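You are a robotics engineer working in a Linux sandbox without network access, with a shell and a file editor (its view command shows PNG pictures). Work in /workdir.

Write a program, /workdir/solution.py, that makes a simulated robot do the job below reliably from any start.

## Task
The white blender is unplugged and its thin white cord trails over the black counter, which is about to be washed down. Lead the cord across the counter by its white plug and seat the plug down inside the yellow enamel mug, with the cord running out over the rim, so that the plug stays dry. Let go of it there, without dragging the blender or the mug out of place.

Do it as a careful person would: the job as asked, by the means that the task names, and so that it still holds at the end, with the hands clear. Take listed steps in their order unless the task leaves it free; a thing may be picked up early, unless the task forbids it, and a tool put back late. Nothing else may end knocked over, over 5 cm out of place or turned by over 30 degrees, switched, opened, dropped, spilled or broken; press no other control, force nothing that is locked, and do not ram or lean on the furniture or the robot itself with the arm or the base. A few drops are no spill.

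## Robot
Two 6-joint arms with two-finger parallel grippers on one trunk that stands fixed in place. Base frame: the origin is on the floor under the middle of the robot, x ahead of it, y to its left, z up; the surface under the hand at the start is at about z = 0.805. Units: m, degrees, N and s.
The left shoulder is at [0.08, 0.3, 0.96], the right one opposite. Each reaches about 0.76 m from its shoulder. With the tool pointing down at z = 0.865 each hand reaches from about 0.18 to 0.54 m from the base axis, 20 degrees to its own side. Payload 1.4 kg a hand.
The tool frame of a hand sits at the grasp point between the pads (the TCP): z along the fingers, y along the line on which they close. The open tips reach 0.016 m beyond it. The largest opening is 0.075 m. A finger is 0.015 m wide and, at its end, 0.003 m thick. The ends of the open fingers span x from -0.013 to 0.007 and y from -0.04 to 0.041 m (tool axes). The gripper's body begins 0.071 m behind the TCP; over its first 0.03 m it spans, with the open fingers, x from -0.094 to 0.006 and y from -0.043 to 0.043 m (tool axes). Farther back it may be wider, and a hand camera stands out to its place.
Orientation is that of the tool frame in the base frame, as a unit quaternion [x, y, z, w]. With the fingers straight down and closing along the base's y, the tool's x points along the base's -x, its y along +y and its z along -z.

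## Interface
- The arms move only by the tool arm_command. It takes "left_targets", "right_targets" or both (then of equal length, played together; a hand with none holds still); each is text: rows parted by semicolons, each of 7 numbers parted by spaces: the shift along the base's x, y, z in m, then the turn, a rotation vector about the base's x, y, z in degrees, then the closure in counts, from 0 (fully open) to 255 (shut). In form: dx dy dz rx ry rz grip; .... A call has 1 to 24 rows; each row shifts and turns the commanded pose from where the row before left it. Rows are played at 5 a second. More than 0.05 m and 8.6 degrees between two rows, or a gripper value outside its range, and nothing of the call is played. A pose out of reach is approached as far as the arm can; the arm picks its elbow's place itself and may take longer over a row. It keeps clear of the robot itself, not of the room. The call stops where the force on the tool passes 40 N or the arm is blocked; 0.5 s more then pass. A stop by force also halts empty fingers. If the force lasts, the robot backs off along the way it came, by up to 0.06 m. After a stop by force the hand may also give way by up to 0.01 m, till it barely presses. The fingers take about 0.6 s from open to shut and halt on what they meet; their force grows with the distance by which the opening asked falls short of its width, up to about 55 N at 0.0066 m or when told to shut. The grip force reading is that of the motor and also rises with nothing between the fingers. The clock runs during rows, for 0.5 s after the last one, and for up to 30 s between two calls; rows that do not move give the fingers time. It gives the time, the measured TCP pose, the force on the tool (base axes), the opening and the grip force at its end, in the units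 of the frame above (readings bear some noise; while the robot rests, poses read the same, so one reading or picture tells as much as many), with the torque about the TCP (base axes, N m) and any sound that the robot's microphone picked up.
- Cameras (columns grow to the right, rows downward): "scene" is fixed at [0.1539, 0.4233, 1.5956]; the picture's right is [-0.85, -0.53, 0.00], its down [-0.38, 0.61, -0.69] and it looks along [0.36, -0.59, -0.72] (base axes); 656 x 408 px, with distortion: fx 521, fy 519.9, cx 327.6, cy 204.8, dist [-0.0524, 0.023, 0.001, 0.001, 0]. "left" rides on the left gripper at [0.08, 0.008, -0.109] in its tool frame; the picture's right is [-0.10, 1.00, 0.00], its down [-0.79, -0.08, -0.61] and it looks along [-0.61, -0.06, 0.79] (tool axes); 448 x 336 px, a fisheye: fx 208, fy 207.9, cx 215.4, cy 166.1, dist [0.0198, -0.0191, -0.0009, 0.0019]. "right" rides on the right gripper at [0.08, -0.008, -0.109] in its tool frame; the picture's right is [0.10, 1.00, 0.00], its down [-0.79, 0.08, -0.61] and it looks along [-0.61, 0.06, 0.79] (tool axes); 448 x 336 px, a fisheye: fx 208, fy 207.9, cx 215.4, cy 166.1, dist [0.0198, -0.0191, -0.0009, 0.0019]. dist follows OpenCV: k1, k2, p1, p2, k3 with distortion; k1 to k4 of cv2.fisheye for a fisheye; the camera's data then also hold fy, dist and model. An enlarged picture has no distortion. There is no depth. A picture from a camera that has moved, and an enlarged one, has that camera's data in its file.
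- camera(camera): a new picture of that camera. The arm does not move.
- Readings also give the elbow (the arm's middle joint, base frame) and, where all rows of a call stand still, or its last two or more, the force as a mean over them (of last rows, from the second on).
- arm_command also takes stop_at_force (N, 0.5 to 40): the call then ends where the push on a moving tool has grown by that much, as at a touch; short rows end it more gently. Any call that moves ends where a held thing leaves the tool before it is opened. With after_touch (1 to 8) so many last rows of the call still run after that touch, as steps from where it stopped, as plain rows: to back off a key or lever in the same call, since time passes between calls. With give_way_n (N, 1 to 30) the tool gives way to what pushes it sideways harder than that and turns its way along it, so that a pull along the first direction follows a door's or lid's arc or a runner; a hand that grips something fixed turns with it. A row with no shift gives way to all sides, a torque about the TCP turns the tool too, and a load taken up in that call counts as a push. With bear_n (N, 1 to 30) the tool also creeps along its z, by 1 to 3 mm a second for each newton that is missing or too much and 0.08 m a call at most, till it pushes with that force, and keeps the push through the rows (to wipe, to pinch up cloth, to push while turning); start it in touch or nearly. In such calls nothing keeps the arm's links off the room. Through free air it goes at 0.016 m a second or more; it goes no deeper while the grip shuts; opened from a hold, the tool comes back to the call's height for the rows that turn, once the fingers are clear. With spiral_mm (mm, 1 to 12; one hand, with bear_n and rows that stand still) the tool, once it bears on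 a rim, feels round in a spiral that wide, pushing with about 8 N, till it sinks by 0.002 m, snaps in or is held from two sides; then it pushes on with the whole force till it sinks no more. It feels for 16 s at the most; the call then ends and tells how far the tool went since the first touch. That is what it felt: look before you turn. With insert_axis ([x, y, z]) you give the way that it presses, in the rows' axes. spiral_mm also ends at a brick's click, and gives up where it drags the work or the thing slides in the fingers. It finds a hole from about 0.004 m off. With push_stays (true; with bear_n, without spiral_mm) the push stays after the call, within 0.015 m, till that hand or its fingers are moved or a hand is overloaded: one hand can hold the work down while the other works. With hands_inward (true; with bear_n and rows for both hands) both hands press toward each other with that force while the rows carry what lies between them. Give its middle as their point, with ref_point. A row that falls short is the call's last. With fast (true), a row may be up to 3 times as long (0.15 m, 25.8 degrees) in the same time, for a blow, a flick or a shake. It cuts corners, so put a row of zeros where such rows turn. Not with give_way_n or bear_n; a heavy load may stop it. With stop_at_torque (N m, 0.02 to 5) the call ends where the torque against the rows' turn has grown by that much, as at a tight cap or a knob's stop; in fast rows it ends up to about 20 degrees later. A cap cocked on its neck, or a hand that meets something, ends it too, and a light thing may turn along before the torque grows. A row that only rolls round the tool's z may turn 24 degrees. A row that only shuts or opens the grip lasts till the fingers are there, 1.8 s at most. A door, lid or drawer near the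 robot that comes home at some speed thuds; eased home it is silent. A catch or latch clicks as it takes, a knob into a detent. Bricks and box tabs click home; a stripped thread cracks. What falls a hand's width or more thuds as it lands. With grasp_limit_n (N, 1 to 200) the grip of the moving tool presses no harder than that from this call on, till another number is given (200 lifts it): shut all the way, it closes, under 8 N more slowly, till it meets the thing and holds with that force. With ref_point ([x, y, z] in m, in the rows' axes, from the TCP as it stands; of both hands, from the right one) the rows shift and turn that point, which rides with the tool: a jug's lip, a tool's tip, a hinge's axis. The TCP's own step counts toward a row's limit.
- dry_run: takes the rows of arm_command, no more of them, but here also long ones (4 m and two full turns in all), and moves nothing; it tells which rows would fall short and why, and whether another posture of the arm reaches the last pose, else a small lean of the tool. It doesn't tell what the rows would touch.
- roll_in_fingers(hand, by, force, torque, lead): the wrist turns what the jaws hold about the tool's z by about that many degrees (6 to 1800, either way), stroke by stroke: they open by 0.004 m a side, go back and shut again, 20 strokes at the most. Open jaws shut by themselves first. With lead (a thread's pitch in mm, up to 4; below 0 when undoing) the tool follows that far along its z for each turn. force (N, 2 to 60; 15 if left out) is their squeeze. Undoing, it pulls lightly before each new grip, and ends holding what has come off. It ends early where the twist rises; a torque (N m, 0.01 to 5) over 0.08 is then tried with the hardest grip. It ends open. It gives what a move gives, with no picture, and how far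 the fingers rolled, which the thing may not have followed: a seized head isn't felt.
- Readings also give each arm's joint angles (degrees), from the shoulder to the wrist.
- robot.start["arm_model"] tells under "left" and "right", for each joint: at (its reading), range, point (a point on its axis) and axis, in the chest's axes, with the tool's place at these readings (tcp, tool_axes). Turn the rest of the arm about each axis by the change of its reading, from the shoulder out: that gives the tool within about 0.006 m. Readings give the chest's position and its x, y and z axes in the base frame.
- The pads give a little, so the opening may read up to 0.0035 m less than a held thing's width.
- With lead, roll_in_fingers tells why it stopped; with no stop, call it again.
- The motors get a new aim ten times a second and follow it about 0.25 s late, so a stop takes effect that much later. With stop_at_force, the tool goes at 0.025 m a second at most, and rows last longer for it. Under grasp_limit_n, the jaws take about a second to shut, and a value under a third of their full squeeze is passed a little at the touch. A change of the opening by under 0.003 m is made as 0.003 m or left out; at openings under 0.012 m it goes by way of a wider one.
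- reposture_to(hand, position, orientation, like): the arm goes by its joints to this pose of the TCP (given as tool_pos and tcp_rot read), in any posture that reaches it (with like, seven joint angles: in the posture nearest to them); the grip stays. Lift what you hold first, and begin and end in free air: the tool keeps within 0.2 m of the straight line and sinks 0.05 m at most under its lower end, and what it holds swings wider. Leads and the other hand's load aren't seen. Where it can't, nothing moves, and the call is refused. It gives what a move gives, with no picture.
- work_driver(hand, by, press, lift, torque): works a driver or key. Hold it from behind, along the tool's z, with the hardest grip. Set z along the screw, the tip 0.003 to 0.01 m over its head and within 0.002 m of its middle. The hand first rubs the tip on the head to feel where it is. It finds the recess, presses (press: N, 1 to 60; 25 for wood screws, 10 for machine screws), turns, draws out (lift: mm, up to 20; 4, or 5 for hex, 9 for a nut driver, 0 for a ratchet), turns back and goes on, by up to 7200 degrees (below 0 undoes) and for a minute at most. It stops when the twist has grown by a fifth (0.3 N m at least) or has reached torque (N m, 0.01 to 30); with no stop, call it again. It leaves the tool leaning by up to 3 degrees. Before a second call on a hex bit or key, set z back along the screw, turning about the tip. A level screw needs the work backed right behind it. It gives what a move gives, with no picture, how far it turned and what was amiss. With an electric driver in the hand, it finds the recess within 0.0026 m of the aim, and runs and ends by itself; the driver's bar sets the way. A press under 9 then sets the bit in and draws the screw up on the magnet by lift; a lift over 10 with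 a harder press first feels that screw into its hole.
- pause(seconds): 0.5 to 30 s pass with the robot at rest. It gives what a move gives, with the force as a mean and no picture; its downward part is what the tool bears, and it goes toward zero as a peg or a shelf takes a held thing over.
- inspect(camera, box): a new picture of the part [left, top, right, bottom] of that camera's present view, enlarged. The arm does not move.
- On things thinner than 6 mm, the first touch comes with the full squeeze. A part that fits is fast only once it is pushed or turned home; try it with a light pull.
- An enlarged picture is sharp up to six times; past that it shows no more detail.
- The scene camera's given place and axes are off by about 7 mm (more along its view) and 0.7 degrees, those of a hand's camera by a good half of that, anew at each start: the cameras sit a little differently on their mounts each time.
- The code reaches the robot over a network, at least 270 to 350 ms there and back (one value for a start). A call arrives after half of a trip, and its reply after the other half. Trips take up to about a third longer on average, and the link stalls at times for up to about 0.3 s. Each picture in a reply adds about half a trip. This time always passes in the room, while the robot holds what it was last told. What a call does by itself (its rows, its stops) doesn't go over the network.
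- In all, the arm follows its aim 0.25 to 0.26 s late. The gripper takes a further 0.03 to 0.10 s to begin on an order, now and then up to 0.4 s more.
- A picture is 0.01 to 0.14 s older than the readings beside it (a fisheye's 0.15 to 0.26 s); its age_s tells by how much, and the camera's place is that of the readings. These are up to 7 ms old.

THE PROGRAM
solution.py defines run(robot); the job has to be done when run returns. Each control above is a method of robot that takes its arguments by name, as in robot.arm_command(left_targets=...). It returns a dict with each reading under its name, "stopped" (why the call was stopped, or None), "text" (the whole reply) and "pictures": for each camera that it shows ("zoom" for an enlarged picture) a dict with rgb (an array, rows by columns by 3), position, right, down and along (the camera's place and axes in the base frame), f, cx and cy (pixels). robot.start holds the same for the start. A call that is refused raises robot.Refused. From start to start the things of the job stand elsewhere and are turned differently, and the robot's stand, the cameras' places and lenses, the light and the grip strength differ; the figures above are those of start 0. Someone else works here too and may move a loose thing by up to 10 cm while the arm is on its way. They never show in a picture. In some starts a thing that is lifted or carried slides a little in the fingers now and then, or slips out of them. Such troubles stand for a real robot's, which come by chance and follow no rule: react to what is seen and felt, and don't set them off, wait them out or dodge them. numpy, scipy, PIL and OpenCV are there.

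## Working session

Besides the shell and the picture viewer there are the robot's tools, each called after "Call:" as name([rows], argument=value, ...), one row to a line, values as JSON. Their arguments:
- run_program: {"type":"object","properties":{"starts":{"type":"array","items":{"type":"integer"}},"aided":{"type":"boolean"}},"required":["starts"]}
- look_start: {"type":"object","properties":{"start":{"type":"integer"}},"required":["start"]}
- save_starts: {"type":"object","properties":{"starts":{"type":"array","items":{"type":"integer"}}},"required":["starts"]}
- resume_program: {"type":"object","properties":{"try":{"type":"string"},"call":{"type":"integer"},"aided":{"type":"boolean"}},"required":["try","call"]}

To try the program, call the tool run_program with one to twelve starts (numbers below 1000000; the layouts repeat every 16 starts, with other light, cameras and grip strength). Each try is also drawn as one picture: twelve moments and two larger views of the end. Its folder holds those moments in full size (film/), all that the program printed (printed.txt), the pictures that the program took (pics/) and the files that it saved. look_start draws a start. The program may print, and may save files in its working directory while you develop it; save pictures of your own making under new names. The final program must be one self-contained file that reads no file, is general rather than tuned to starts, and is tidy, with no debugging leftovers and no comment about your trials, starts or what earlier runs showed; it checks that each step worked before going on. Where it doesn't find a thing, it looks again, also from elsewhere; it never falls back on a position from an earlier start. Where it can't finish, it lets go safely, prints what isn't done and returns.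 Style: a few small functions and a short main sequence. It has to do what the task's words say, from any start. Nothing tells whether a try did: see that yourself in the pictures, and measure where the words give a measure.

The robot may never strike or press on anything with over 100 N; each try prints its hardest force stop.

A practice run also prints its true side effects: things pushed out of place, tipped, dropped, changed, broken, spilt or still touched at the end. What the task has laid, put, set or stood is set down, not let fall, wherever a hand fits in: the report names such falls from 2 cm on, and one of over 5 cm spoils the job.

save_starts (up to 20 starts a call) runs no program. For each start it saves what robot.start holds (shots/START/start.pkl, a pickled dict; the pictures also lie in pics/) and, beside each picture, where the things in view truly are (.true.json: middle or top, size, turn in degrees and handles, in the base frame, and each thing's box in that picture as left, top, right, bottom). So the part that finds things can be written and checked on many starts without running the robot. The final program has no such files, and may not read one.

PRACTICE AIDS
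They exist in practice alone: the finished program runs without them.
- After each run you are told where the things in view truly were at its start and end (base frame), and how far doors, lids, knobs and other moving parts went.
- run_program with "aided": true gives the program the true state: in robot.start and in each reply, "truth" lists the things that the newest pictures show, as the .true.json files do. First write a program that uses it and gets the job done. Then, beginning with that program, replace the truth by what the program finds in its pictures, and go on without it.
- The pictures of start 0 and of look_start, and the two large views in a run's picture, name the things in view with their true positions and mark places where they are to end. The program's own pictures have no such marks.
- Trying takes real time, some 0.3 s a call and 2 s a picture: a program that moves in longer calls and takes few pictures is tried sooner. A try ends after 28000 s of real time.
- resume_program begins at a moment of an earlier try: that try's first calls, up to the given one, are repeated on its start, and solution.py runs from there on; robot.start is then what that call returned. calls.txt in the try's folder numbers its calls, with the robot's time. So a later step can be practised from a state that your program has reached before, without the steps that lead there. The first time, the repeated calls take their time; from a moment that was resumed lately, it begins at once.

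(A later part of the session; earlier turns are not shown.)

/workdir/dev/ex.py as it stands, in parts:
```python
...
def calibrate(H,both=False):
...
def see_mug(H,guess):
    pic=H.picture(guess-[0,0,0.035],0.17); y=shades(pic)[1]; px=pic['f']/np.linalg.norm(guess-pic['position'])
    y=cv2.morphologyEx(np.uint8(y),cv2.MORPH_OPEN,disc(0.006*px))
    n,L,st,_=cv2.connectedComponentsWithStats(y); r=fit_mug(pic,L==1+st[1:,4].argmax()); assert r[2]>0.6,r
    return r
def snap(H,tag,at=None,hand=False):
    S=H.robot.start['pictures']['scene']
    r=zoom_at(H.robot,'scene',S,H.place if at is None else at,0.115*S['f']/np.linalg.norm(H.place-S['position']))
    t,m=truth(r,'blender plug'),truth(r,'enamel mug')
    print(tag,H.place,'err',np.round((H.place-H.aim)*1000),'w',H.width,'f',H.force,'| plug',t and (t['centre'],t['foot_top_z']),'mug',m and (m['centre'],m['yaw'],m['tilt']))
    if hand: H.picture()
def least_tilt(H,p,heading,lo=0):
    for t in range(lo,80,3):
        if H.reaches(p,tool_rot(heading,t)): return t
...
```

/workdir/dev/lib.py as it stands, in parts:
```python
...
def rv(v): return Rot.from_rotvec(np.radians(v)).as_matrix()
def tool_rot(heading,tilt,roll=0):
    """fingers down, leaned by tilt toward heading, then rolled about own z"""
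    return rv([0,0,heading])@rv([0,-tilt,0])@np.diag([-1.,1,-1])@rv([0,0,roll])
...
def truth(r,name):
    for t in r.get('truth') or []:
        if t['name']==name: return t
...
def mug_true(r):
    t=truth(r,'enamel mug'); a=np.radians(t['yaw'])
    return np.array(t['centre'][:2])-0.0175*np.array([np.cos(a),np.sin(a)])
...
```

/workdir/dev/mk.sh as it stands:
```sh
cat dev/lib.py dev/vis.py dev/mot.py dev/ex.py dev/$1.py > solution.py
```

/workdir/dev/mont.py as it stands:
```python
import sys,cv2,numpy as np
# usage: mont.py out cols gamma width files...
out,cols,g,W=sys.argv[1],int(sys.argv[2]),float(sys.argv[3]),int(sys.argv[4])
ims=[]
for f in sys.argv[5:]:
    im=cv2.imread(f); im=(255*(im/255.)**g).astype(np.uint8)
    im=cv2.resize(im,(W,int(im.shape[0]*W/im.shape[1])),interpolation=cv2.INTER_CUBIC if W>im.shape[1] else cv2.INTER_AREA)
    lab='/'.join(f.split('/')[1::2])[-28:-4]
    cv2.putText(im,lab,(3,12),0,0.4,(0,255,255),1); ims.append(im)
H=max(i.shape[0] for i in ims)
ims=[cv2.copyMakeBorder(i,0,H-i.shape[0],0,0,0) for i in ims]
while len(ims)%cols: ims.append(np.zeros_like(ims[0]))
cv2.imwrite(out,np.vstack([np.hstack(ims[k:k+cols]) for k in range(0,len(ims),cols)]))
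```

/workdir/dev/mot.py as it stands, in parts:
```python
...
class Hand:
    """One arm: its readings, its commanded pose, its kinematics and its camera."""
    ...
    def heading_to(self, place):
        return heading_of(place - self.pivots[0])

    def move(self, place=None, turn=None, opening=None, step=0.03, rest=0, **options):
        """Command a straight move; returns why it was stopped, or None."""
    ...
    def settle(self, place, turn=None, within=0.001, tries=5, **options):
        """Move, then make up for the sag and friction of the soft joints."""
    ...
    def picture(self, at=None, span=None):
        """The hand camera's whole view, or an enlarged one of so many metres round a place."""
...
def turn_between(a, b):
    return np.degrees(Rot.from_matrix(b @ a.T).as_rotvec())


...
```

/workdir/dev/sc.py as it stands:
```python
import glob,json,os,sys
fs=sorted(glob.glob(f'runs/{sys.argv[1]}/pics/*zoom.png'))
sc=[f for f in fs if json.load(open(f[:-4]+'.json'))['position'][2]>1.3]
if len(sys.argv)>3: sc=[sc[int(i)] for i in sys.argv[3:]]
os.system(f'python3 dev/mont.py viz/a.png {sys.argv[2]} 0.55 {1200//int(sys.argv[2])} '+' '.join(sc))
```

Call:
run_program(starts=[0,2], aided=true)

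```text
start 0: the program ran to its end; ended at 63 s after 46 calls; force stops 0; side effects: none; picture: runs/010_start0/film.png
truly, at the start (base frame, m): blender plug middle [0.55, -0.153, 0.822], turned 95.0 degrees; enamel mug middle [0.559, 0.07, 0.845], turned 51.0 degrees; corner cupboard door bolt middle [0.372, 0.21, 0.657], slid to 0.0 (shut 0.0, open 0.03); slice of bread middle [0.449, -0.57, 0.825]; slice of bread middle [0.449, -0.57, 0.812]; coffee maker switch middle [0.7, 0.214, 0.821], turned to -12.0 degrees (shut -12.0, open 12.0); corner cupboard latch middle [0.37, 0.133, 0.604], turned to -0.0 degrees (shut 0.0, open 90.0); coffee carafe middle [0.762, 0.211, 0.904], turned -144.0 degrees; aluminium beaker middle [0.52, -0.685, 0.86], turned -90.0 degrees; sandwich press switch middle [0.629, -0.63, 0.833], turned to -7.0 degrees (shut -7.0, open 7.0); blender cord middle [0.79, -0.208, 0.815]; sandwich press plate middle [0.743, -0.52, 0.898], turned to -0.0 degrees (shut 0.0, open 100.0); big water bottle middle [0.795, 0.447, 0.982], turned -84.0 degrees; sandwich press middle [0.766, -0.52, 0.839], turned -90.0 degrees; blender dial middle [0.703, 0.001, 0.872], turned to 0.0 degrees (shut 0.0, open 100.0); coffee maker middle [0.81, 0.229, 0.955], turned -82.0 degrees
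truly, at the end (base frame, m): blender plug middle [0.547, 0.071, 0.857], turned -153.0 degrees; enamel mug middle [0.559, 0.071, 0.845], turned 51.0 degrees; corner cupboard door bolt middle [0.372, 0.21, 0.657], slid to 0.0 (shut 0.0, open 0.03); blender dial middle [0.703, 0.001, 0.872], turned to 0.0 degrees (shut 0.0, open 100.0); coffee maker switch middle [0.7, 0.214, 0.821], turned to -12.0 degrees (shut -12.0, open 12.0); blender cord middle [0.739, -0.101, 0.823]; corner cupboard latch middle [0.37, 0.133, 0.604], turned to -0.0 degrees (shut 0.0, open 90.0); blender rotor middle [0.8, 0.015, 0.987], turned to 0.0 degrees (shut 0.0, open 360.0); blender jug middle [0.797, 0.045, 1.079], turned 96.0 degrees; blender middle [0.8, 0.015, 0.893], turned -82.0 degrees; coffee carafe middle [0.762, 0.211, 0.904], turned -144.0 degrees; blender lid middle [0.8, 0.014, 1.203], turned -81.0 degrees; big water bottle middle [0.795, 0.447, 0.982], turned -84.0 degrees; coffee maker middle [0.81, 0.229, 0.955], turned -82.0 degrees
truly, parts that move: corner cupboard door bolt slides from 0 (shut) to 30 (open) mm: 0 at the start, 0 to 0 on the way, 0 at the end; coffee maker switch turns from -12 (shut) to 12 (open) degrees: -12 at the start, -12 to -12 on the way, -12 at the end; corner cupboard latch turns from 0 (shut) to 90 (open) degrees: -0 at the start, -0 to -0 on the way, -0 at the end; sandwich press switch turns from -7 (shut) to 7 (open) degrees: -7 at the start, -7 to -7 on the way, -7 at the end; sandwich press plate turns from 0 (shut) to 100 (open) degrees: -0 at the start, -0 to -0 on the way, -0 at the end; blender dial turns from 0 (shut) to 100 (open) degrees: 0 at the start, 0 to 0 on the way, 0 at the end; blender rotor turns from 0 (shut) to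 360 (open) degrees: 0 at the start, 0 to 0 on the way, 0 at the end; coffee maker lid turns from 0 (shut) to 93 (open) degrees: -0 at the start, -0 to -0 on the way, -0 at the end
plug [ 2.7682 -0.5251 -1.7907] [-1.6897 -2.3624  1.1444] 0.797752808988764 tilt 12
plug [-0.7585 -0.3866  0.1063] [-1.6671 -3.1654  1.1331] 0.7292817679558011
at [0.339  0.0626 2.4255]
[0.0164 0.001  0.019 ]
shut [ 0.563  -0.1636  0.8429] [16.9 -1.5 17.1] [-0. 15. -1.] 0.82 0.0238 16.5
up [ 0.5615 -0.1643  0.8563] [17.4 -0.5 17.5] [-1. 14. -1.] 0.79 0.0238 16.5
up [ 0.5593 -0.1632  0.8711] [17.2 -1.2 17. ] [-0. 14. -1.] 0.82 0.0238 16.2
up [ 0.5574 -0.1639  0.8932] [17.6 -1.6 16.4] [-0. 14. -1.] 0.82 0.0238 16.4
mug [2.6375 3.9866 6.147 ] [-0.1024 -3.5322  0.1917] 0.9468599033816425
[-0.8641 -4.6469  4.     31.0746]
over [0.5466 0.056  0.936 ] err [-4. -3. -6.] w 0.0234 f [-3.2 -2.2 -0.4] | plug ([0.547, 0.064, 0.909], [0.883, 0.934]) mug ([0.559, 0.07, 0.845], 51.0, 0)
down [0.5484 0.0556 0.8957] err [-5. -1. -2.] w 0.0234 f [-4.6 -3.3  0.3] | plug ([0.548, 0.065, 0.868], [0.843, 0.894]) mug ([0.559, 0.07, 0.845], 51.0, 0)
open [0.549  0.0559 0.8965] err [-5. -1. -2.] w 0.0343 f [-4.3 -1.9  0.7] | plug ([0.547, 0.071, 0.857], [0.826, 0.888]) mug ([0.559, 0.071, 0.845], 51.0, 0)
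end [ 0.4653 -0.0687  1.0018] err [1. 3. 1.] w 0.0343 f [ 4.9  3.3 -0.2] | plug ([0.547, 0.071, 0.857], [0.826, 0.888]) mug ([0.559, 0.071, 0.845], 51.0, 0)

start 2: the program ran to its end; ended at 52 s after 38 calls; force stops 0; side effects: none; picture: runs/010_start2/film.png
truly, at the start (base frame, m): blender plug middle [0.6, -0.153, 0.822], turned 95.0 degrees; enamel mug middle [0.484, 0.075, 0.845], turned 158.0 degrees; corner cupboard door bolt middle [0.422, 0.21, 0.657], slid to 0.0 (shut 0.0, open 0.03); slice of bread middle [0.499, -0.57, 0.825]; slice of bread middle [0.499, -0.57, 0.812]; corner cupboard latch middle [0.42, 0.133, 0.604], turned to -0.0 degrees (shut 0.0, open 90.0); coffee maker switch middle [0.75, 0.214, 0.821], turned to -12.0 degrees (shut -12.0, open 12.0); aluminium beaker middle [0.57, -0.685, 0.86], turned -90.0 degrees; coffee carafe middle [0.812, 0.211, 0.904], turned -144.0 degrees; sandwich press switch middle [0.679, -0.63, 0.833], turned to -7.0 degrees (shut -7.0, open 7.0)
truly, at the end (base frame, m): blender plug middle [0.496, 0.08, 0.856], turned -135.0 degrees; enamel mug middle [0.485, 0.074, 0.845], turned 163.0 degrees; corner cupboard door bolt middle [0.422, 0.21, 0.657], slid to 0.0 (shut 0.0, open 0.03); corner cupboard latch middle [0.42, 0.133, 0.604], turned to -0.0 degrees (shut 0.0, open 90.0); blender dial middle [0.753, 0.001, 0.872], turned to 0.0 degrees (shut 0.0, open 100.0); blender cord middle [0.747, -0.077, 0.824]; coffee carafe middle [0.812, 0.211, 0.904], turned -144.0 degrees; blender rotor middle [0.85, 0.015, 0.987], turned to 0.0 degrees (shut 0.0, open 360.0); blender jug middle [0.847, 0.045, 1.079], turned 96.0 degrees; blender middle [0.85, 0.015, 0.893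], turned -82.0 degrees
truly, parts that move: corner cupboard door bolt slides from 0 (shut) to 30 (open) mm: 0 at the start, 0 to 0 on the way, 0 at the end; corner cupboard latch turns from 0 (shut) to 90 (open) degrees: -0 at the start, -0 to -0 on the way, -0 at the end; coffee maker switch turns from -12 (shut) to 12 (open) degrees: -12 at the start, -12 to -12 on the way, -12 at the end; sandwich press switch turns from -7 (shut) to 7 (open) degrees: -7 at the start, -7 to -7 on the way, -7 at the end; blender dial turns from 0 (shut) to 100 (open) degrees: 0 at the start, 0 to 0 on the way, 0 at the end; blender rotor turns from 0 (shut) to 360 (open) degrees: 0 at the start, 0 to 0 on the way, 0 at the end; sandwich press plate turns from 0 (shut) to 100 (open) degrees: -0 at the start, -0 to -0 on the way, -0 at the end; coffee maker lid turns from 0 (shut) to 93 (open) degrees: -0 at the start, -0 to -0 on the way, -0 at the end
plug [9.4577 6.4437 7.5741] [ 1.6029 -5.5694 -1.1713] 0.7443181818181818 tilt 24
plug [0.2323 1.4347 0.0432] [ 1.62   -5.7565 -0.9713] 0.6176470588235294
at [ 0.5944  0.2287 -0.4997]
[0.0146 0.0001 0.0087]
shut [ 0.618  -0.1552  0.8445] [16.2 -0.2  8.1] [ 0. 26.  1.] 0.72 0.0234 19.5
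up [ 0.6127 -0.1561  0.8461] [16.4 -0.5  7.7] [ 0. 26.  1.] 0.7 0.0234 18.9
up [ 0.6108 -0.1561  0.8619] [17.  -0.5  7.5] [-0. 25.  1.] 0.71 0.0234 18.8
up [ 0.6095 -0.1561  0.8806] [17.3 -0.1  7.5] [-0. 25.  1.] 0.69 0.0234 19.1
mug [-5.6883 13.7387 17.2794] [ 4.2002 -3.7369 -0.0436] 0.9364161849710982
[ 5.4339  1.4635 -0.     31.184 ]
over [0.4977 0.0799 0.9474] err [ 2. -2.  0.] w 0.0234 f [ 1.4 -0.1  1.8] | plug ([0.5, 0.077, 0.909], [0.884, 0.934]) mug ([0.484, 0.075, 0.845], 158.0, 0)
down [0.5003 0.0835 0.9039] err [ 3. -1.  4.] w 0.0234 f [ 0.4 -1.   1.8] | plug ([0.503, 0.081, 0.866], [0.841, 0.891]) mug ([0.487, 0.074, 0.845], 162.0, 1)
open [0.5    0.0838 0.9037] err [ 3. -0.  4.] w 0.0343 f [ 0.5 -0.7  2.1] | plug ([0.496, 0.08, 0.857], [0.827, 0.888]) mug ([0.486, 0.074, 0.845], 162.0, 0)
end [ 0.4136 -0.0437  1.0036] err [3. 3. 1.] w 0.0343 f [ 5.1  4.7 -1.2] | plug ([0.496, 0.08, 0.856], [0.825, 0.887]) mug ([0.485, 0.074, 0.845], 163.0, 0)
```

```bash
cd /workdir; python3 dev/sc.py 010_start0 3 1 2 3; cp viz/a.png viz/b.png; python3 dev/sc.py 010_start2 3 1 2 3; python3 -c "
import cv2,numpy as np
a=[cv2.imread('viz/b.png'),cv2.imread('viz/a.png'),np.hstack([cv2.resize(cv2.imread(f),(600,373)) for f in (sorted(__import__('glob').glob('runs/010_start0/film/*'))[-1],sorted(__import__('glob').glob('runs/010_start2/film/*'))[-1])])]
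cv2.imwrite('viz/a.png',np.vstack(a))"; ls runs/010_start0/film
```

```text
00_0s.png
01_7s.png
02_13s.png
03_19s.png
04_28s.png
05_35s.png
06_40s.png
07_46s.png
08_52s.png
09_57s.png
10_63s.png
11_63s.png
```

View /workdir/viz/a.png

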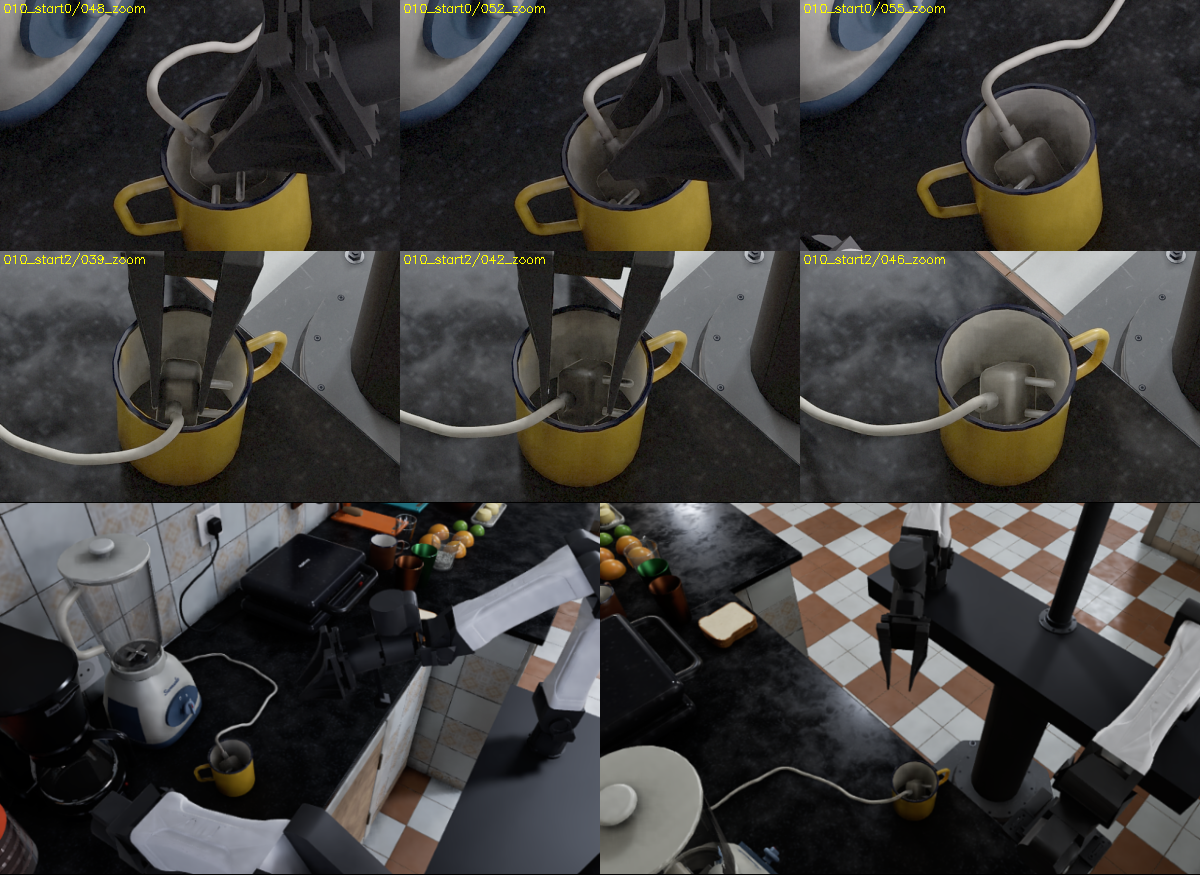

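```bash
cd /workdir; cat > dev/e9.py <<'EOF'
def run(robot):
    S=robot.camera(camera='scene'); robot.start['pictures']['scene']=S['pictures']['scene']
    mug=np.r_[mug_true(S),0.886]; c=np.array(truth(S,'blender plug')['centre'])
    H=Hand(robot,'right'); H.move(opening=0.075); calibrate(H)
    hd=H.heading_to(mug); tl=least_tilt(H,mug+[0,0,0.03],hd,20); T=tool_rot(hd,tl); print(tl)
    H.move(mug+[-0.05,-0.05,0.12],tool_rot(hd,tl+12),opening=0,step=0.04)
    H.settle(mug+[-0.015,-0.01,0.06],tool_rot(hd,tl+6),tries=1); H.picture()
    m,M,sc=see_mug(H,mug); print('mug',(m-mug)*1000,turn_between(np.eye(3),M),sc)
    tip=T@[0,0,0.016]; F=rv([0,0,hd])
    for x,y,z in ((0,0,-0.025),(0,0,-0.035),(0.008,0,-0.042),(0.008,-0.008,-0.042),(0.008,0.008,-0.042)):
        H.settle(m+M@F@[x-0.006,y,0.012]-tip,T,step=0.01,tries=1)
        H.settle(m+M@F@[x,y,z]-tip,T,step=0.005,tries=1); snap(H,'in %.3f'%z)
        H.move(H.aim+[0,0,0.07],step=0.005); snap(H,'   out',mug)
EOF
sh dev/mk.sh e9
```

```text
(no output)
```

Call:
resume_program(try="010_start2", call=38, aided=true)

```text
start 2: the program ran to its end; ended at 129 s after 45 calls; force stops 0; side effects: none; picture: runs/011_start2/film.png
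truly, at the start (base frame, m): blender plug middle [0.6, -0.153, 0.822], turned 95.0 degrees; enamel mug middle [0.484, 0.075, 0.845], turned 158.0 degrees; corner cupboard door bolt middle [0.422, 0.21, 0.657], slid to 0.0 (shut 0.0, open 0.03); slice of bread middle [0.499, -0.57, 0.825]; slice of bread middle [0.499, -0.57, 0.812]; corner cupboard latch middle [0.42, 0.133, 0.604], turned to -0.0 degrees (shut 0.0, open 90.0); coffee maker switch middle [0.75, 0.214, 0.821], turned to -12.0 degrees (shut -12.0, open 12.0); aluminium beaker middle [0.57, -0.685, 0.86], turned -90.0 degrees; coffee carafe middle [0.812, 0.211, 0.904], turned -144.0 degrees; sandwich press switch middle [0.679, -0.63, 0.833], turned to -7.0 degrees (shut -7.0, open 7.0)
truly, at the end (base frame, m): blender plug middle [0.508, 0.101, 0.85], turned -146.0 degrees; enamel mug middle [0.494, 0.092, 0.845], turned 166.0 degrees; corner cupboard door bolt middle [0.422, 0.21, 0.657], slid to 0.0 (shut 0.0, open 0.03); blender dial middle [0.753, 0.001, 0.872], turned to 0.0 degrees (shut 0.0, open 100.0); blender cord middle [0.746, -0.072, 0.825]; coffee maker switch middle [0.75, 0.214, 0.821], turned to -12.0 degrees (shut -12.0, open 12.0); corner cupboard latch middle [0.42, 0.133, 0.604], turned to -0.0 degrees (shut 0.0, open 90.0); coffee carafe middle [0.812, 0.211, 0.904], turned -144.0 degrees; blender middle [0.85, 0.015, 0.893], turned -82.0 degrees; blender rotor middle [0.85, 0.015, 0.987], turned to 0.0 degrees (shut 0.0, open 360.0); blender jug middle [0.847, 0.045, 1.079], turned 96.0 degrees; coffee maker middle [0.86, 0.229, 0.955], turned -82.0 degrees
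truly, parts that move: corner cupboard door bolt slides from 0 (shut) to 30 (open) mm: 0 at the start, 0 to 0 on the way, 0 at the end; corner cupboard latch turns from 0 (shut) to 90 (open) degrees: -0 at the start, -0 to -0 on the way, -0 at the end; coffee maker switch turns from -12 (shut) to 12 (open) degrees: -12 at the start, -12 to -12 on the way, -12 at the end; sandwich press switch turns from -7 (shut) to 7 (open) degrees: -7 at the start, -7 to -7 on the way, -7 at the end; blender dial turns from 0 (shut) to 100 (open) degrees: 0 at the start, 0 to 0 on the way, 0 at the end; blender rotor turns from 0 (shut) to 360 (open) degrees: 0 at the start, 0 to 0 on the way, 0 at the end; sandwich press plate turns from 0 (shut) to 100 (open) degrees: -0 at the start, -0 to -0 on the way, -0 at the end; coffee maker lid turns from 0 (shut) to 93 (open) degrees: -0 at the start, -0 to -0 on the way, -0 at the end
29
mug [-5.1556 15.5328 12.4878] [ 4.15   -3.5977 -0.3648] 0.8953488372093024
in -0.025 [0.4918 0.0799 0.89  ] err [-1. -4. 10.] w 0.0 f [0.2 0.4 2.3] | plug ([0.504, 0.084, 0.846], [0.817, 0.875]) mug ([0.485, 0.076, 0.845], 161.0, 0)
   out [0.4917 0.0799 0.933 ] err [ -1.  -4. -17.] w 0.0 f [-2.  -1.7  0. ] | plug ([0.5, 0.083, 0.85], [0.82, 0.88]) mug ([0.485, 0.076, 0.845], 161.0, 0)
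in -0.035 [0.492  0.0802 0.8734] err [-4. -7. -8.] w 0.0 f [-5.9 -5.3  2.3] | plug ([0.51, 0.09, 0.844], [0.815, 0.872]) mug ([0.491, 0.083, 0.845], 158.0, 0)
   out [0.4924 0.0818 0.9241] err [ -4.  -5. -28.] w 0.0 f [ 3.5  2.9 -0.6] | plug ([0.504, 0.089, 0.849], [0.818, 0.879]) mug ([0.491, 0.083, 0.845], 158.0, 0)
in -0.042 [0.4996 0.0873 0.8736] err [-6. -7.  3.] w 0.0 f [-6.4 -6.   6.6] | plug ([0.517, 0.095, 0.844], [0.815, 0.872]) mug ([0.497, 0.089, 0.845], 158.0, 0)
   out [0.5008 0.0884 0.9077] err [ -5.  -6. -33.] w 0.0 f [-2.7 -2.   1.2] | plug ([0.512, 0.095, 0.848], [0.818, 0.878]) mug ([0.498, 0.089, 0.845], 158.0, 0)
in -0.042 [0.5019 0.0822 0.8751] err [-5.  2.  7.] w 0.0 f [-2.2 -1.  12.2] | plug ([0.52, 0.095, 0.846], [0.816, 0.875]) mug ([0.5, 0.089, 0.845], 155.0, 0)
   out [0.5011 0.0773 0.9043] err [ -6.  -3. -34.] w 0.0 f [2.5 3.7 1.3] | plug ([0.512, 0.094, 0.851], [0.82, 0.882]) mug ([0.498, 0.088, 0.845], 156.0, 0)
in -0.042 [0.4956 0.0922 0.8733] err [-3. -8.  4.] w 0.0 f [-6.6 -5.8  8.5] | plug ([0.513, 0.102, 0.845], [0.816, 0.874]) mug ([0.495, 0.093, 0.845], 166.0, 0)
   out [0.4948 0.0916 0.9065] err [ -4.  -8. -33.] w 0.0 f [-1.4 -2.3 -0.4] | plug ([0.508, 0.101, 0.85], [0.82, 0.88]) mug ([0.494, 0.092, 0.845], 166.0, 0)
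```

```bash
cd /workdir; ls; ls dev runs; cat dev/mk.sh; echo ------; cat dev/lib.py
```

```text
dev
pics
runs
shots
solution.py
start0
viz
dev:
calib.py
e1.py
e2.py
e3.py
e4.py
e5.py
e6.py
e7.py
e8.py
e9.py
ex.py
lib.py
mk.sh
mont.py
mot.py
prof.py
reach.py
sc.py
t1.py
t2.py
t3.py
t4.py
vis.py

runs:
002_start8
003_start2
004_start2
005_start0
006_start0
007_start0
007_start13
007_start5
007_start6
007_start8
007_start9
008_start0
009_start0
010_start0
010_start2
011_start2
cat dev/lib.py dev/vis.py dev/mot.py dev/ex.py dev/$1.py > solution.py
------
import numpy as np, cv2
from scipy.spatial.transform import Rotation as Rot
from scipy.optimize import least_squares
def unit(v):
    v=np.asarray(v,float); return v/np.linalg.norm(v)
def rv(v): return Rot.from_rotvec(np.radians(v)).as_matrix()
def tool_rot(heading,tilt,roll=0):
    """fingers down, leaned by tilt toward heading, then rolled about own z"""
    return rv([0,0,heading])@rv([0,-tilt,0])@np.diag([-1.,1,-1])@rv([0,0,roll])
class Kin:
    def __init__(s,start,hand):
        m=start['arm_model'][hand]; idx=[0,1,3,4,5,6]
        c=np.array(start['chest position'])
        s.at=np.array(m['at'])[idx]; s.rng=np.array(m['range'])[idx]
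        s.pt=np.array(m['point'])[idx]+c; s.ax=np.array([unit(a) for a in np.array(m['axis'])[idx]])
        s.p0=np.array(m['tcp'])+c; s.R0=np.array(m['tool_axes']).T
    def fk(s,q,pts=False):
        R=np.eye(3);t=np.zeros(3);P=[]
        for a,p,d in zip(s.ax,s.pt,q-s.at):
            P.append(R@p+t)
            r=rv(a*d); t=R@(p-r@p)+t; R=R@r
        if pts: return R@s.p0+t,R@s.R0,np.array(P)
        return R@s.p0+t,R@s.R0
    def ik(s,p,R,q0=None,margin=3):
        def f(q):
            a,B=s.fk(q); return np.r_[(a-p)*1000,Rot.from_matrix(B@R.T).as_rotvec()*300]
        lo,hi=s.rng[:,0]+margin,s.rng[:,1]-margin
        r=least_squares(f,np.clip(s.at if q0 is None else q0,lo+.1,hi-.1),bounds=(lo,hi))
        return r.x,np.linalg.norm(r.fun)
class Arm:
    def __init__(s,robot,hand):
        s.robot,s.hand=robot,hand; s.take(robot.start); s.cp,s.cR=s.p.copy(),s.R.copy(); s.grip=0
    def take(s,r):
        s.r=r; s.p=np.array(r[s.hand+'_tool_pos']); s.R=Rot.from_quat(r[s.hand+'_tcp_rot']).as_matrix()
        s.w=r[s.hand+'_grip_width']; s.f=np.array(r[s.hand+'_force']); s.q=np.array(r[s.hand+'_joint angles'])[[0,1,3,4,5,6]]
    def go(s,p=None,R=None,grip=None,step=0.03,hold=0,**kw):
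        p=s.cp if p is None else np.asarray(p,float); R=s.cR if R is None else R
        if grip is not None: s.grip=grip
        d=p-s.cp; w=np.degrees(Rot.from_matrix(R@s.cR.T).as_rotvec())
        n=int(max(1,np.ceil(np.linalg.norm(d)/step),np.ceil(np.linalg.norm(w)/7)))
        rows=[np.r_[d/n,w/n]]*n+[np.zeros(6)]*hold
        for k in range(0,len(rows),24):
            txt='; '.join(' '.join(f'{x:.5f}' for x in r)+f' {s.grip}' for r in rows[k:k+24])
            r=s.robot.arm_command(**{s.hand+'_targets':txt},**kw); s.take(r)
            if r['stopped']: print('STOP',r['stopped']); s.cp,s.cR=s.p.copy(),s.R.copy(); return r
        s.cp,s.cR=p.copy(),R.copy(); return r
    def show(s,tag=''):
        print(tag,'p',s.p,'err',np.round((s.p-s.cp)*1000,1),'rot',np.round(np.degrees(Rot.from_matrix(s.R@s.cR.T).as_rotvec()),1),'w',s.w,'f',s.f,'q',s.q,'t',s.r['time'])
def project(cam,P):
    P=np.asarray(P,float); d=P-cam['position']
    x,y,z=d@cam['right'],d@cam['down'],d@cam['along']
    k=cam.get('dist'); model=cam.get('model')
    if model=='fisheye':
        r=np.hypot(x,y)+1e-12; th=np.arctan2(r,z); g=th*(1+k[0]*th**2+k[1]*th**4+k[2]*th**6+k[3]*th**8)/r
        a,b=x*g,y*g
    else:
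        a,b=x/z,y/z
        if k is not None:
            r2=a*a+b*b; g=1+k[0]*r2+k[1]*r2**2+k[4]*r2**3
            a,b=a*g+2*k[2]*a*b+k[3]*(r2+2*a*a), b*g+k[2]*(r2+2*b*b)+2*k[3]*a*b
    return np.stack([cam['cx']+cam['f']*a,cam['cy']+cam.get('fy',cam['f'])*b],-1)
def zoom_at(robot,name,cam,P,half):
    u,v=project(cam,P); H,W=cam['rgb'].shape[:2]
    hx=half;hy=half*H/W
    u=np.clip(u,hx,W-hx);v=np.clip(v,hy,H-hy)
    return robot.inspect(camera=name,box=[int(u-hx),int(v-hy),int(u+hx),int(v+hy)])
def truth(r,name):
    for t in r.get('truth') or []:
        if t['name']==name: return t
def tshow(r,tag=''):
    for n in ('blender plug','enamel mug')[:2 if tag else 1]:
        t=truth(r,n)
        if t: print('   ',tag,n,t['centre'],'yaw',t['yaw'],'tilt',t['tilt'],t['foot_top_z'])
def mug_true(r):
    t=truth(r,'enamel mug'); a=np.radians(t['yaw'])
    return np.array(t['centre'][:2])-0.0175*np.array([np.cos(a),np.sin(a)])
def settle(A,p,R,n=2,**kw):
    p=np.asarray(p,float); A.go(p+getattr(A,'off',0),R,**kw)
    for _ in range(n):
        e=p-A.p
        if np.linalg.norm(e)<0.0012: break
        A.go(A.cp+0.8*e)
    A.off=A.cp-p
```

```bash
cd /workdir; cat dev/vis.py; echo -------; cat dev/mot.py
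```

```text
# ---------------------------------------------------------------- geometry
COUNTER = 0.805
UP = np.array([0., 0., 1.])
CIRCLE = np.array([[np.cos(a), np.sin(a)] for a in np.radians(np.arange(0, 360, 15))])
CORNERS = np.array([[a, b, c] for a in (-1, 1) for b in (-1, 1) for c in (-1, 1)], float)

# Plug axes: x toward the cord, y along the pins, origin in the middle of the block.
PLUG_HALF = np.array([0.018, 0.012, 0.0166])
PLUG_PARTS = [(CORNERS * (PLUG_HALF - 0.0057), 0.0057),
              (np.array([[0, 0, 0.0097], [0, 0.0292, 0.0097]]), 0.002),
              (np.array([[0, 0, -0.0097], [0, 0.0292, -0.0097]]), 0.002),
              (np.array([[0.018, 0, 0], [0.031, 0, 0]]), 0.0043)]
MUG_RADIUS, MUG_HEIGHT, MUG_YELLOW = 0.039, 0.081, 0.0785


def rays(pic, uv):
    """Unit view rays of pixels, in the base frame."""
    xy = (np.asarray(uv, float).reshape(-1, 2) - [pic["cx"], pic["cy"]]) / [pic["f"], pic.get("fy", pic["f"])]
    if pic.get("model") == "fisheye":
        table = np.linspace(0, 1.7, 400)
        seen = table * np.polyval([*pic["dist"][::-1], 1], table ** 2)
        r = np.linalg.norm(xy, axis=1) + 1e-12
        angle = np.interp(r, seen, table)
        d = np.c_[xy * (np.sin(angle) / r)[:, None], np.cos(angle)]
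    else:
        if pic.get("dist") is not None:
            xy = cv2.undistortPoints(xy[:, None], np.eye(3), np.asarray(pic["dist"], float))[:, 0]
        d = np.c_[xy, np.ones(len(xy))]
    d = d @ np.array([pic["right"], pic["down"], pic["along"]])
    return d / np.linalg.norm(d, axis=1)[:, None]


class Canvas:
    """A plane across the line of sight at a thing's distance, on which outlines are compared in metres."""

    def __init__(self, pic, middle):
        self.eye = pic["position"]
        self.distance = np.linalg.norm(middle - self.eye)
        along = unit(middle - self.eye)
        right = unit(np.cross(pic["down"], along))
        self.axes = np.array([right, np.cross(along, right), along]).T

    def flat(self, directions):
        d = directions @ self.axes
        return self.distance * d[:, :2] / d[:, 2:]

    def outline(self, points, radius=0.0):
        """Convex outline of balls round these points."""
        q = self.flat(points - self.eye)
        if radius:
            scale = radius * self.distance / ((points - self.eye) @ self.axes[:, 2])
            q = (q[:, None] + scale[:, None, None] * CIRCLE).reshape(-1, 2)
        return q[cv2.convexHull(np.float32(q * 1000), returnPoints=False)[:, 0]]


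def outside(points, outline):
    """How far points lie outside a convex outline (negative: inside)."""
    edges = np.roll(outline, -1, 0) - outline
    normals = np.c_[edges[:, 1], -edges[:, 0]] / (np.linalg.norm(edges, axis=1)[:, None] + 1e-12)
    return (points @ normals.T - (outline * normals).sum(1)).max(1)


def plug_gaps(canvas, points, place, turn):
    return np.min([outside(points, canvas.outline(place + p @ turn.T, r)) for p, r in PLUG_PARTS], 0)


def mug_gaps(canvas, points, place, turn):
    """Distances from the outline of the yellow wall; place is the middle of the rim."""
    top, foot = (place + np.c_[MUG_RADIUS * CIRCLE, np.full(len(CIRCLE), z - MUG_HEIGHT)] @ turn.T
                 for z in (MUG_YELLOW, 0))
    whole = outside(points, canvas.outline(np.r_[top, foot]))
    return np.maximum(whole, -outside(points, canvas.outline(top)))


def fit(pic, edge, gaps, place, turn, slack, scales=(3, 1, 0.4)):
    """Pose at which a model's outline lies on the edge pixels, and the share of the edge that it explains.

    slack: how far the pose may stray from the guess, as x, y, z in mm and about x, y, z in degrees."""
    canvas = Canvas(pic, place)
    points = canvas.flat(rays(pic, edge[::max(1, len(edge) // 160)]))
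    pixel = max(1.0, 2500 * canvas.distance / pic["f"])

    def misses(x):
        return 1000 * gaps(canvas, points, place + x[:3] / 1000, rv(x[3:]) @ turn)

    def cost(x, scale):
        m = misses(x) / (scale * pixel)
        return np.r_[np.sign(m) * np.sqrt(np.log1p(m * m)), 1.5 * x / slack]

    x = np.zeros(6)
    for scale in scales:
        x = least_squares(cost, x, args=(scale,), ftol=1e-3, max_nfev=20).x
    return place + x[:3] / 1000, rv(x[3:]) @ turn, np.mean(abs(misses(x)) < 0.5 * pixel)


def disc(radius):
    size = 2 * max(1, int(round(radius))) + 1
    return cv2.getStructuringElement(cv2.MORPH_ELLIPSE, (size, size))


def edge_of(mask):
    """Pixels on the outline of a mask, but for the picture's border."""
    contours = cv2.findContours(np.uint8(mask), cv2.RETR_EXTERNAL, cv2.CHAIN_APPROX_NONE)[0]
    edge = np.concatenate([c[:, 0] for c in contours]) if contours else np.zeros((0, 2), int)
    return edge[((edge > 0) & (edge < np.array(mask.shape[::-1]) - 1)).all(1)].astype(float)


def shades(pic):
    """Brightness (gamma-compressed, 0 to 1), a mask of what is yellow and one of what has hardly any colour."""
    rgb = cv2.GaussianBlur(pic["rgb"].astype(np.float32), (0, 0), 0.8)
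    r, g, b = rgb.transpose(2, 0, 1)
    yellow = (b < 0.55 * g) & (g > 0.62 * r) & (g < 1.1 * r) & (g - b > 18)
    return np.sqrt(rgb.mean(2) / 255), yellow, rgb.min(2) > 0.62 * rgb.max(2)


def fingertips(pic):
    """Pixels of the two dark fingertips before a light wall, from the picture's left to its right."""
    bright = shades(pic)[0]
    level = cv2.threshold(np.uint8(255 * bright), 0, 1, cv2.THRESH_OTSU)[0] / 255
    dark = cv2.morphologyEx(np.uint8(bright < level), cv2.MORPH_OPEN, disc(2))
    count, labels, stats, _ = cv2.connectedComponentsWithStats(dark)
    tips = []
    for k in range(1, count):
        if stats[k, 1] + stats[k, 3] == len(dark) and stats[k, 4] > 0.01 * dark.size:
            v, u = np.nonzero(labels == k)
            tips.append([u[v <= v.min() + 3].mean(), v[v <= v.min() + 3].mean() - 1.5])
    return sorted(tips)


def fit_mug(pic, mask):
    """Middle of the rim, axes and score of the mug whose yellow wall is this mask."""
    v, u = np.nonzero(mask)
    sight = rays(pic, np.c_[u, v][::7])
    ray = unit(sight.mean(0))
    across = sight @ unit(np.cross(ray, UP))
    wall = pic["position"] + ray * MUG_RADIUS / (0.5 * np.ptp(across))
    fits = [fit(pic, edge_of(mask), mug_gaps, wall + height * UP, np.eye(3), np.array([50, 50, 50, 5, 5, 1]))
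            for height in (0.045, 0.06, 0.075)]
    return max(fits, key=lambda f: f[2])
-------
# ---------------------------------------------------------------- arm
class Hand:
    """One arm: its readings, its commanded pose, its kinematics and its camera."""

    def __init__(self, robot, side):
        self.robot, self.side = robot, side
        model, joints = robot.start["arm_model"][side], [0, 1, 3, 4, 5, 6]
        chest = np.array(robot.start["chest position"])
        self.zero, self.limits = (np.array(model[k])[joints] for k in ("at", "range"))
        self.axes = np.array([unit(model["axis"][j]) for j in joints])
        self.pivots = np.array(model["point"])[joints] + chest
        self.home = np.array(model["tcp"]) + chest, np.array(model["tool_axes"]).T
        self.camera_shift, self.grip = np.zeros(3), 0
        self.read(robot.start)
        self.aim, self.aim_turn = self.place.copy(), self.turn.copy()

    def read(self, reply):
        self.place = np.array(reply[self.side + "_tool_pos"])
        self.turn = Rot.from_quat(reply[self.side + "_tcp_rot"]).as_matrix()
        self.width = reply[self.side + "_grip_width"]
        self.force = np.array(reply[self.side + "_force"])
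        self.last = reply

    def pose_at(self, angles):
        turn, shift = np.eye(3), np.zeros(3)
        for step, pivot in zip(rv(self.axes * (angles - self.zero)[:, None]), self.pivots):
            shift, turn = shift + turn @ (pivot - step @ pivot), turn @ step
        return turn @ self.home[0] + shift, turn @ self.home[1]

    def reaches(self, place, turn):
        """Whether the pose can be taken with the elbow still bent and no joint at its stop."""
        def miss(angles):
            p, r = self.pose_at(angles)
            return np.r_[1000 * (p - place), 5 * turn_between(r, turn)]
        low, high = self.limits[:, 0] + [4, 4, 22, 4, 4, 4], self.limits[:, 1] - 4
        return least_squares(miss, self.zero, bounds=(low, high), ftol=1e-3, max_nfev=30).cost < 0.5

    def heading_to(self, place):
        return heading_of(place - self.pivots[0])

    def move(self, place=None, turn=None, opening=None, step=0.03, rest=0, **options):
        """Command a straight move; returns why it was stopped, or None."""
        place = self.aim if place is None else np.asarray(place, float)
        turn = self.aim_turn if turn is None else turn
        if opening is not None:
            self.grip = int(np.clip(round(255 * (1 - opening / 0.075)), 0, 255))
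        change = np.r_[place - self.aim, turn_between(self.aim_turn, turn)]
        count = int(np.ceil(max(1, np.linalg.norm(change[:3]) / step, np.linalg.norm(change[3:]) / 6)))
        rows = [change / count] * count + [np.zeros(6)] * rest
        for k in range(0, len(rows), 24):
            text = "; ".join(" ".join(f"{x:.5f}" for x in row) + f" {self.grip}" for row in rows[k:k + 24])
            reply = self.robot.arm_command(**{self.side + "_targets": text}, **options)
            self.read(reply)
            if reply["stopped"]:
                print('STOP', reply['stopped'])
                self.aim, self.aim_turn = self.place.copy(), self.turn.copy()
                return reply["stopped"]
        self.aim, self.aim_turn = place.copy(), turn.copy()

    def settle(self, place, turn=None, within=0.001, tries=5, **options):
        """Move, then make up for the sag and friction of the soft joints."""
        stopped = self.move(place, turn, rest=1, **options)
        for _ in range(tries):
            if stopped or np.linalg.norm(place - self.place) < within:
                break
            stopped = self.move(self.aim + 0.85 * (place - self.place), rest=1)
        return stopped

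    def picture(self, at=None, span=None):
        """The hand camera's whole view, or an enlarged one of so many metres round a place."""
        pic = self.robot.camera(camera=self.side) if at is None else None
        if at is None:
            self.view = pic["pictures"][self.side]
            self.view_pose = self.place.copy(), self.turn.copy()
            pic = self.view
        else:
            seen_from = self.view_pose[0] + self.view_pose[1] @ self.turn.T @ (at - self.place - self.turn @ self.camera_shift)
            pic = enlarge(self.robot, self.side, self.view, seen_from, span)
        return {**pic, "position": pic["position"] + self.turn @ self.camera_shift}


def enlarge(robot, camera, view, place, span):
    half = max(20, 0.5 * span * view["f"] / np.linalg.norm(place - view["position"]))
    size = np.array(view["rgb"].shape[1::-1])
    half = min(half, size[1] / 2)
    middle = np.clip(project(view, place), half, size - half)
    return robot.inspect(camera=camera, box=[int(x) for x in np.r_[middle - half, middle + half]])["pictures"]["zoom"]


def turn_between(a, b):
    return np.degrees(Rot.from_matrix(b @ a.T).as_rotvec())


def heading_of(v):
    return np.degrees(np.arctan2(v[1], v[0]))


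def finger_points(opening):
    """Points along the outer edges of both wedge-shaped fingers, in tool axes."""
    back = np.linspace(0, 0.06, 41)
    y = opening / 2 + np.interp(back, [0, 0.027, 0.068], [0.003, 0.008, 0.024])
    return np.concatenate([np.c_[x, side * y, 0.016 - back]
                           for x in (np.full(41, 0.007), -0.007 - 0.87 * back) for side in (-1, 1)])
```

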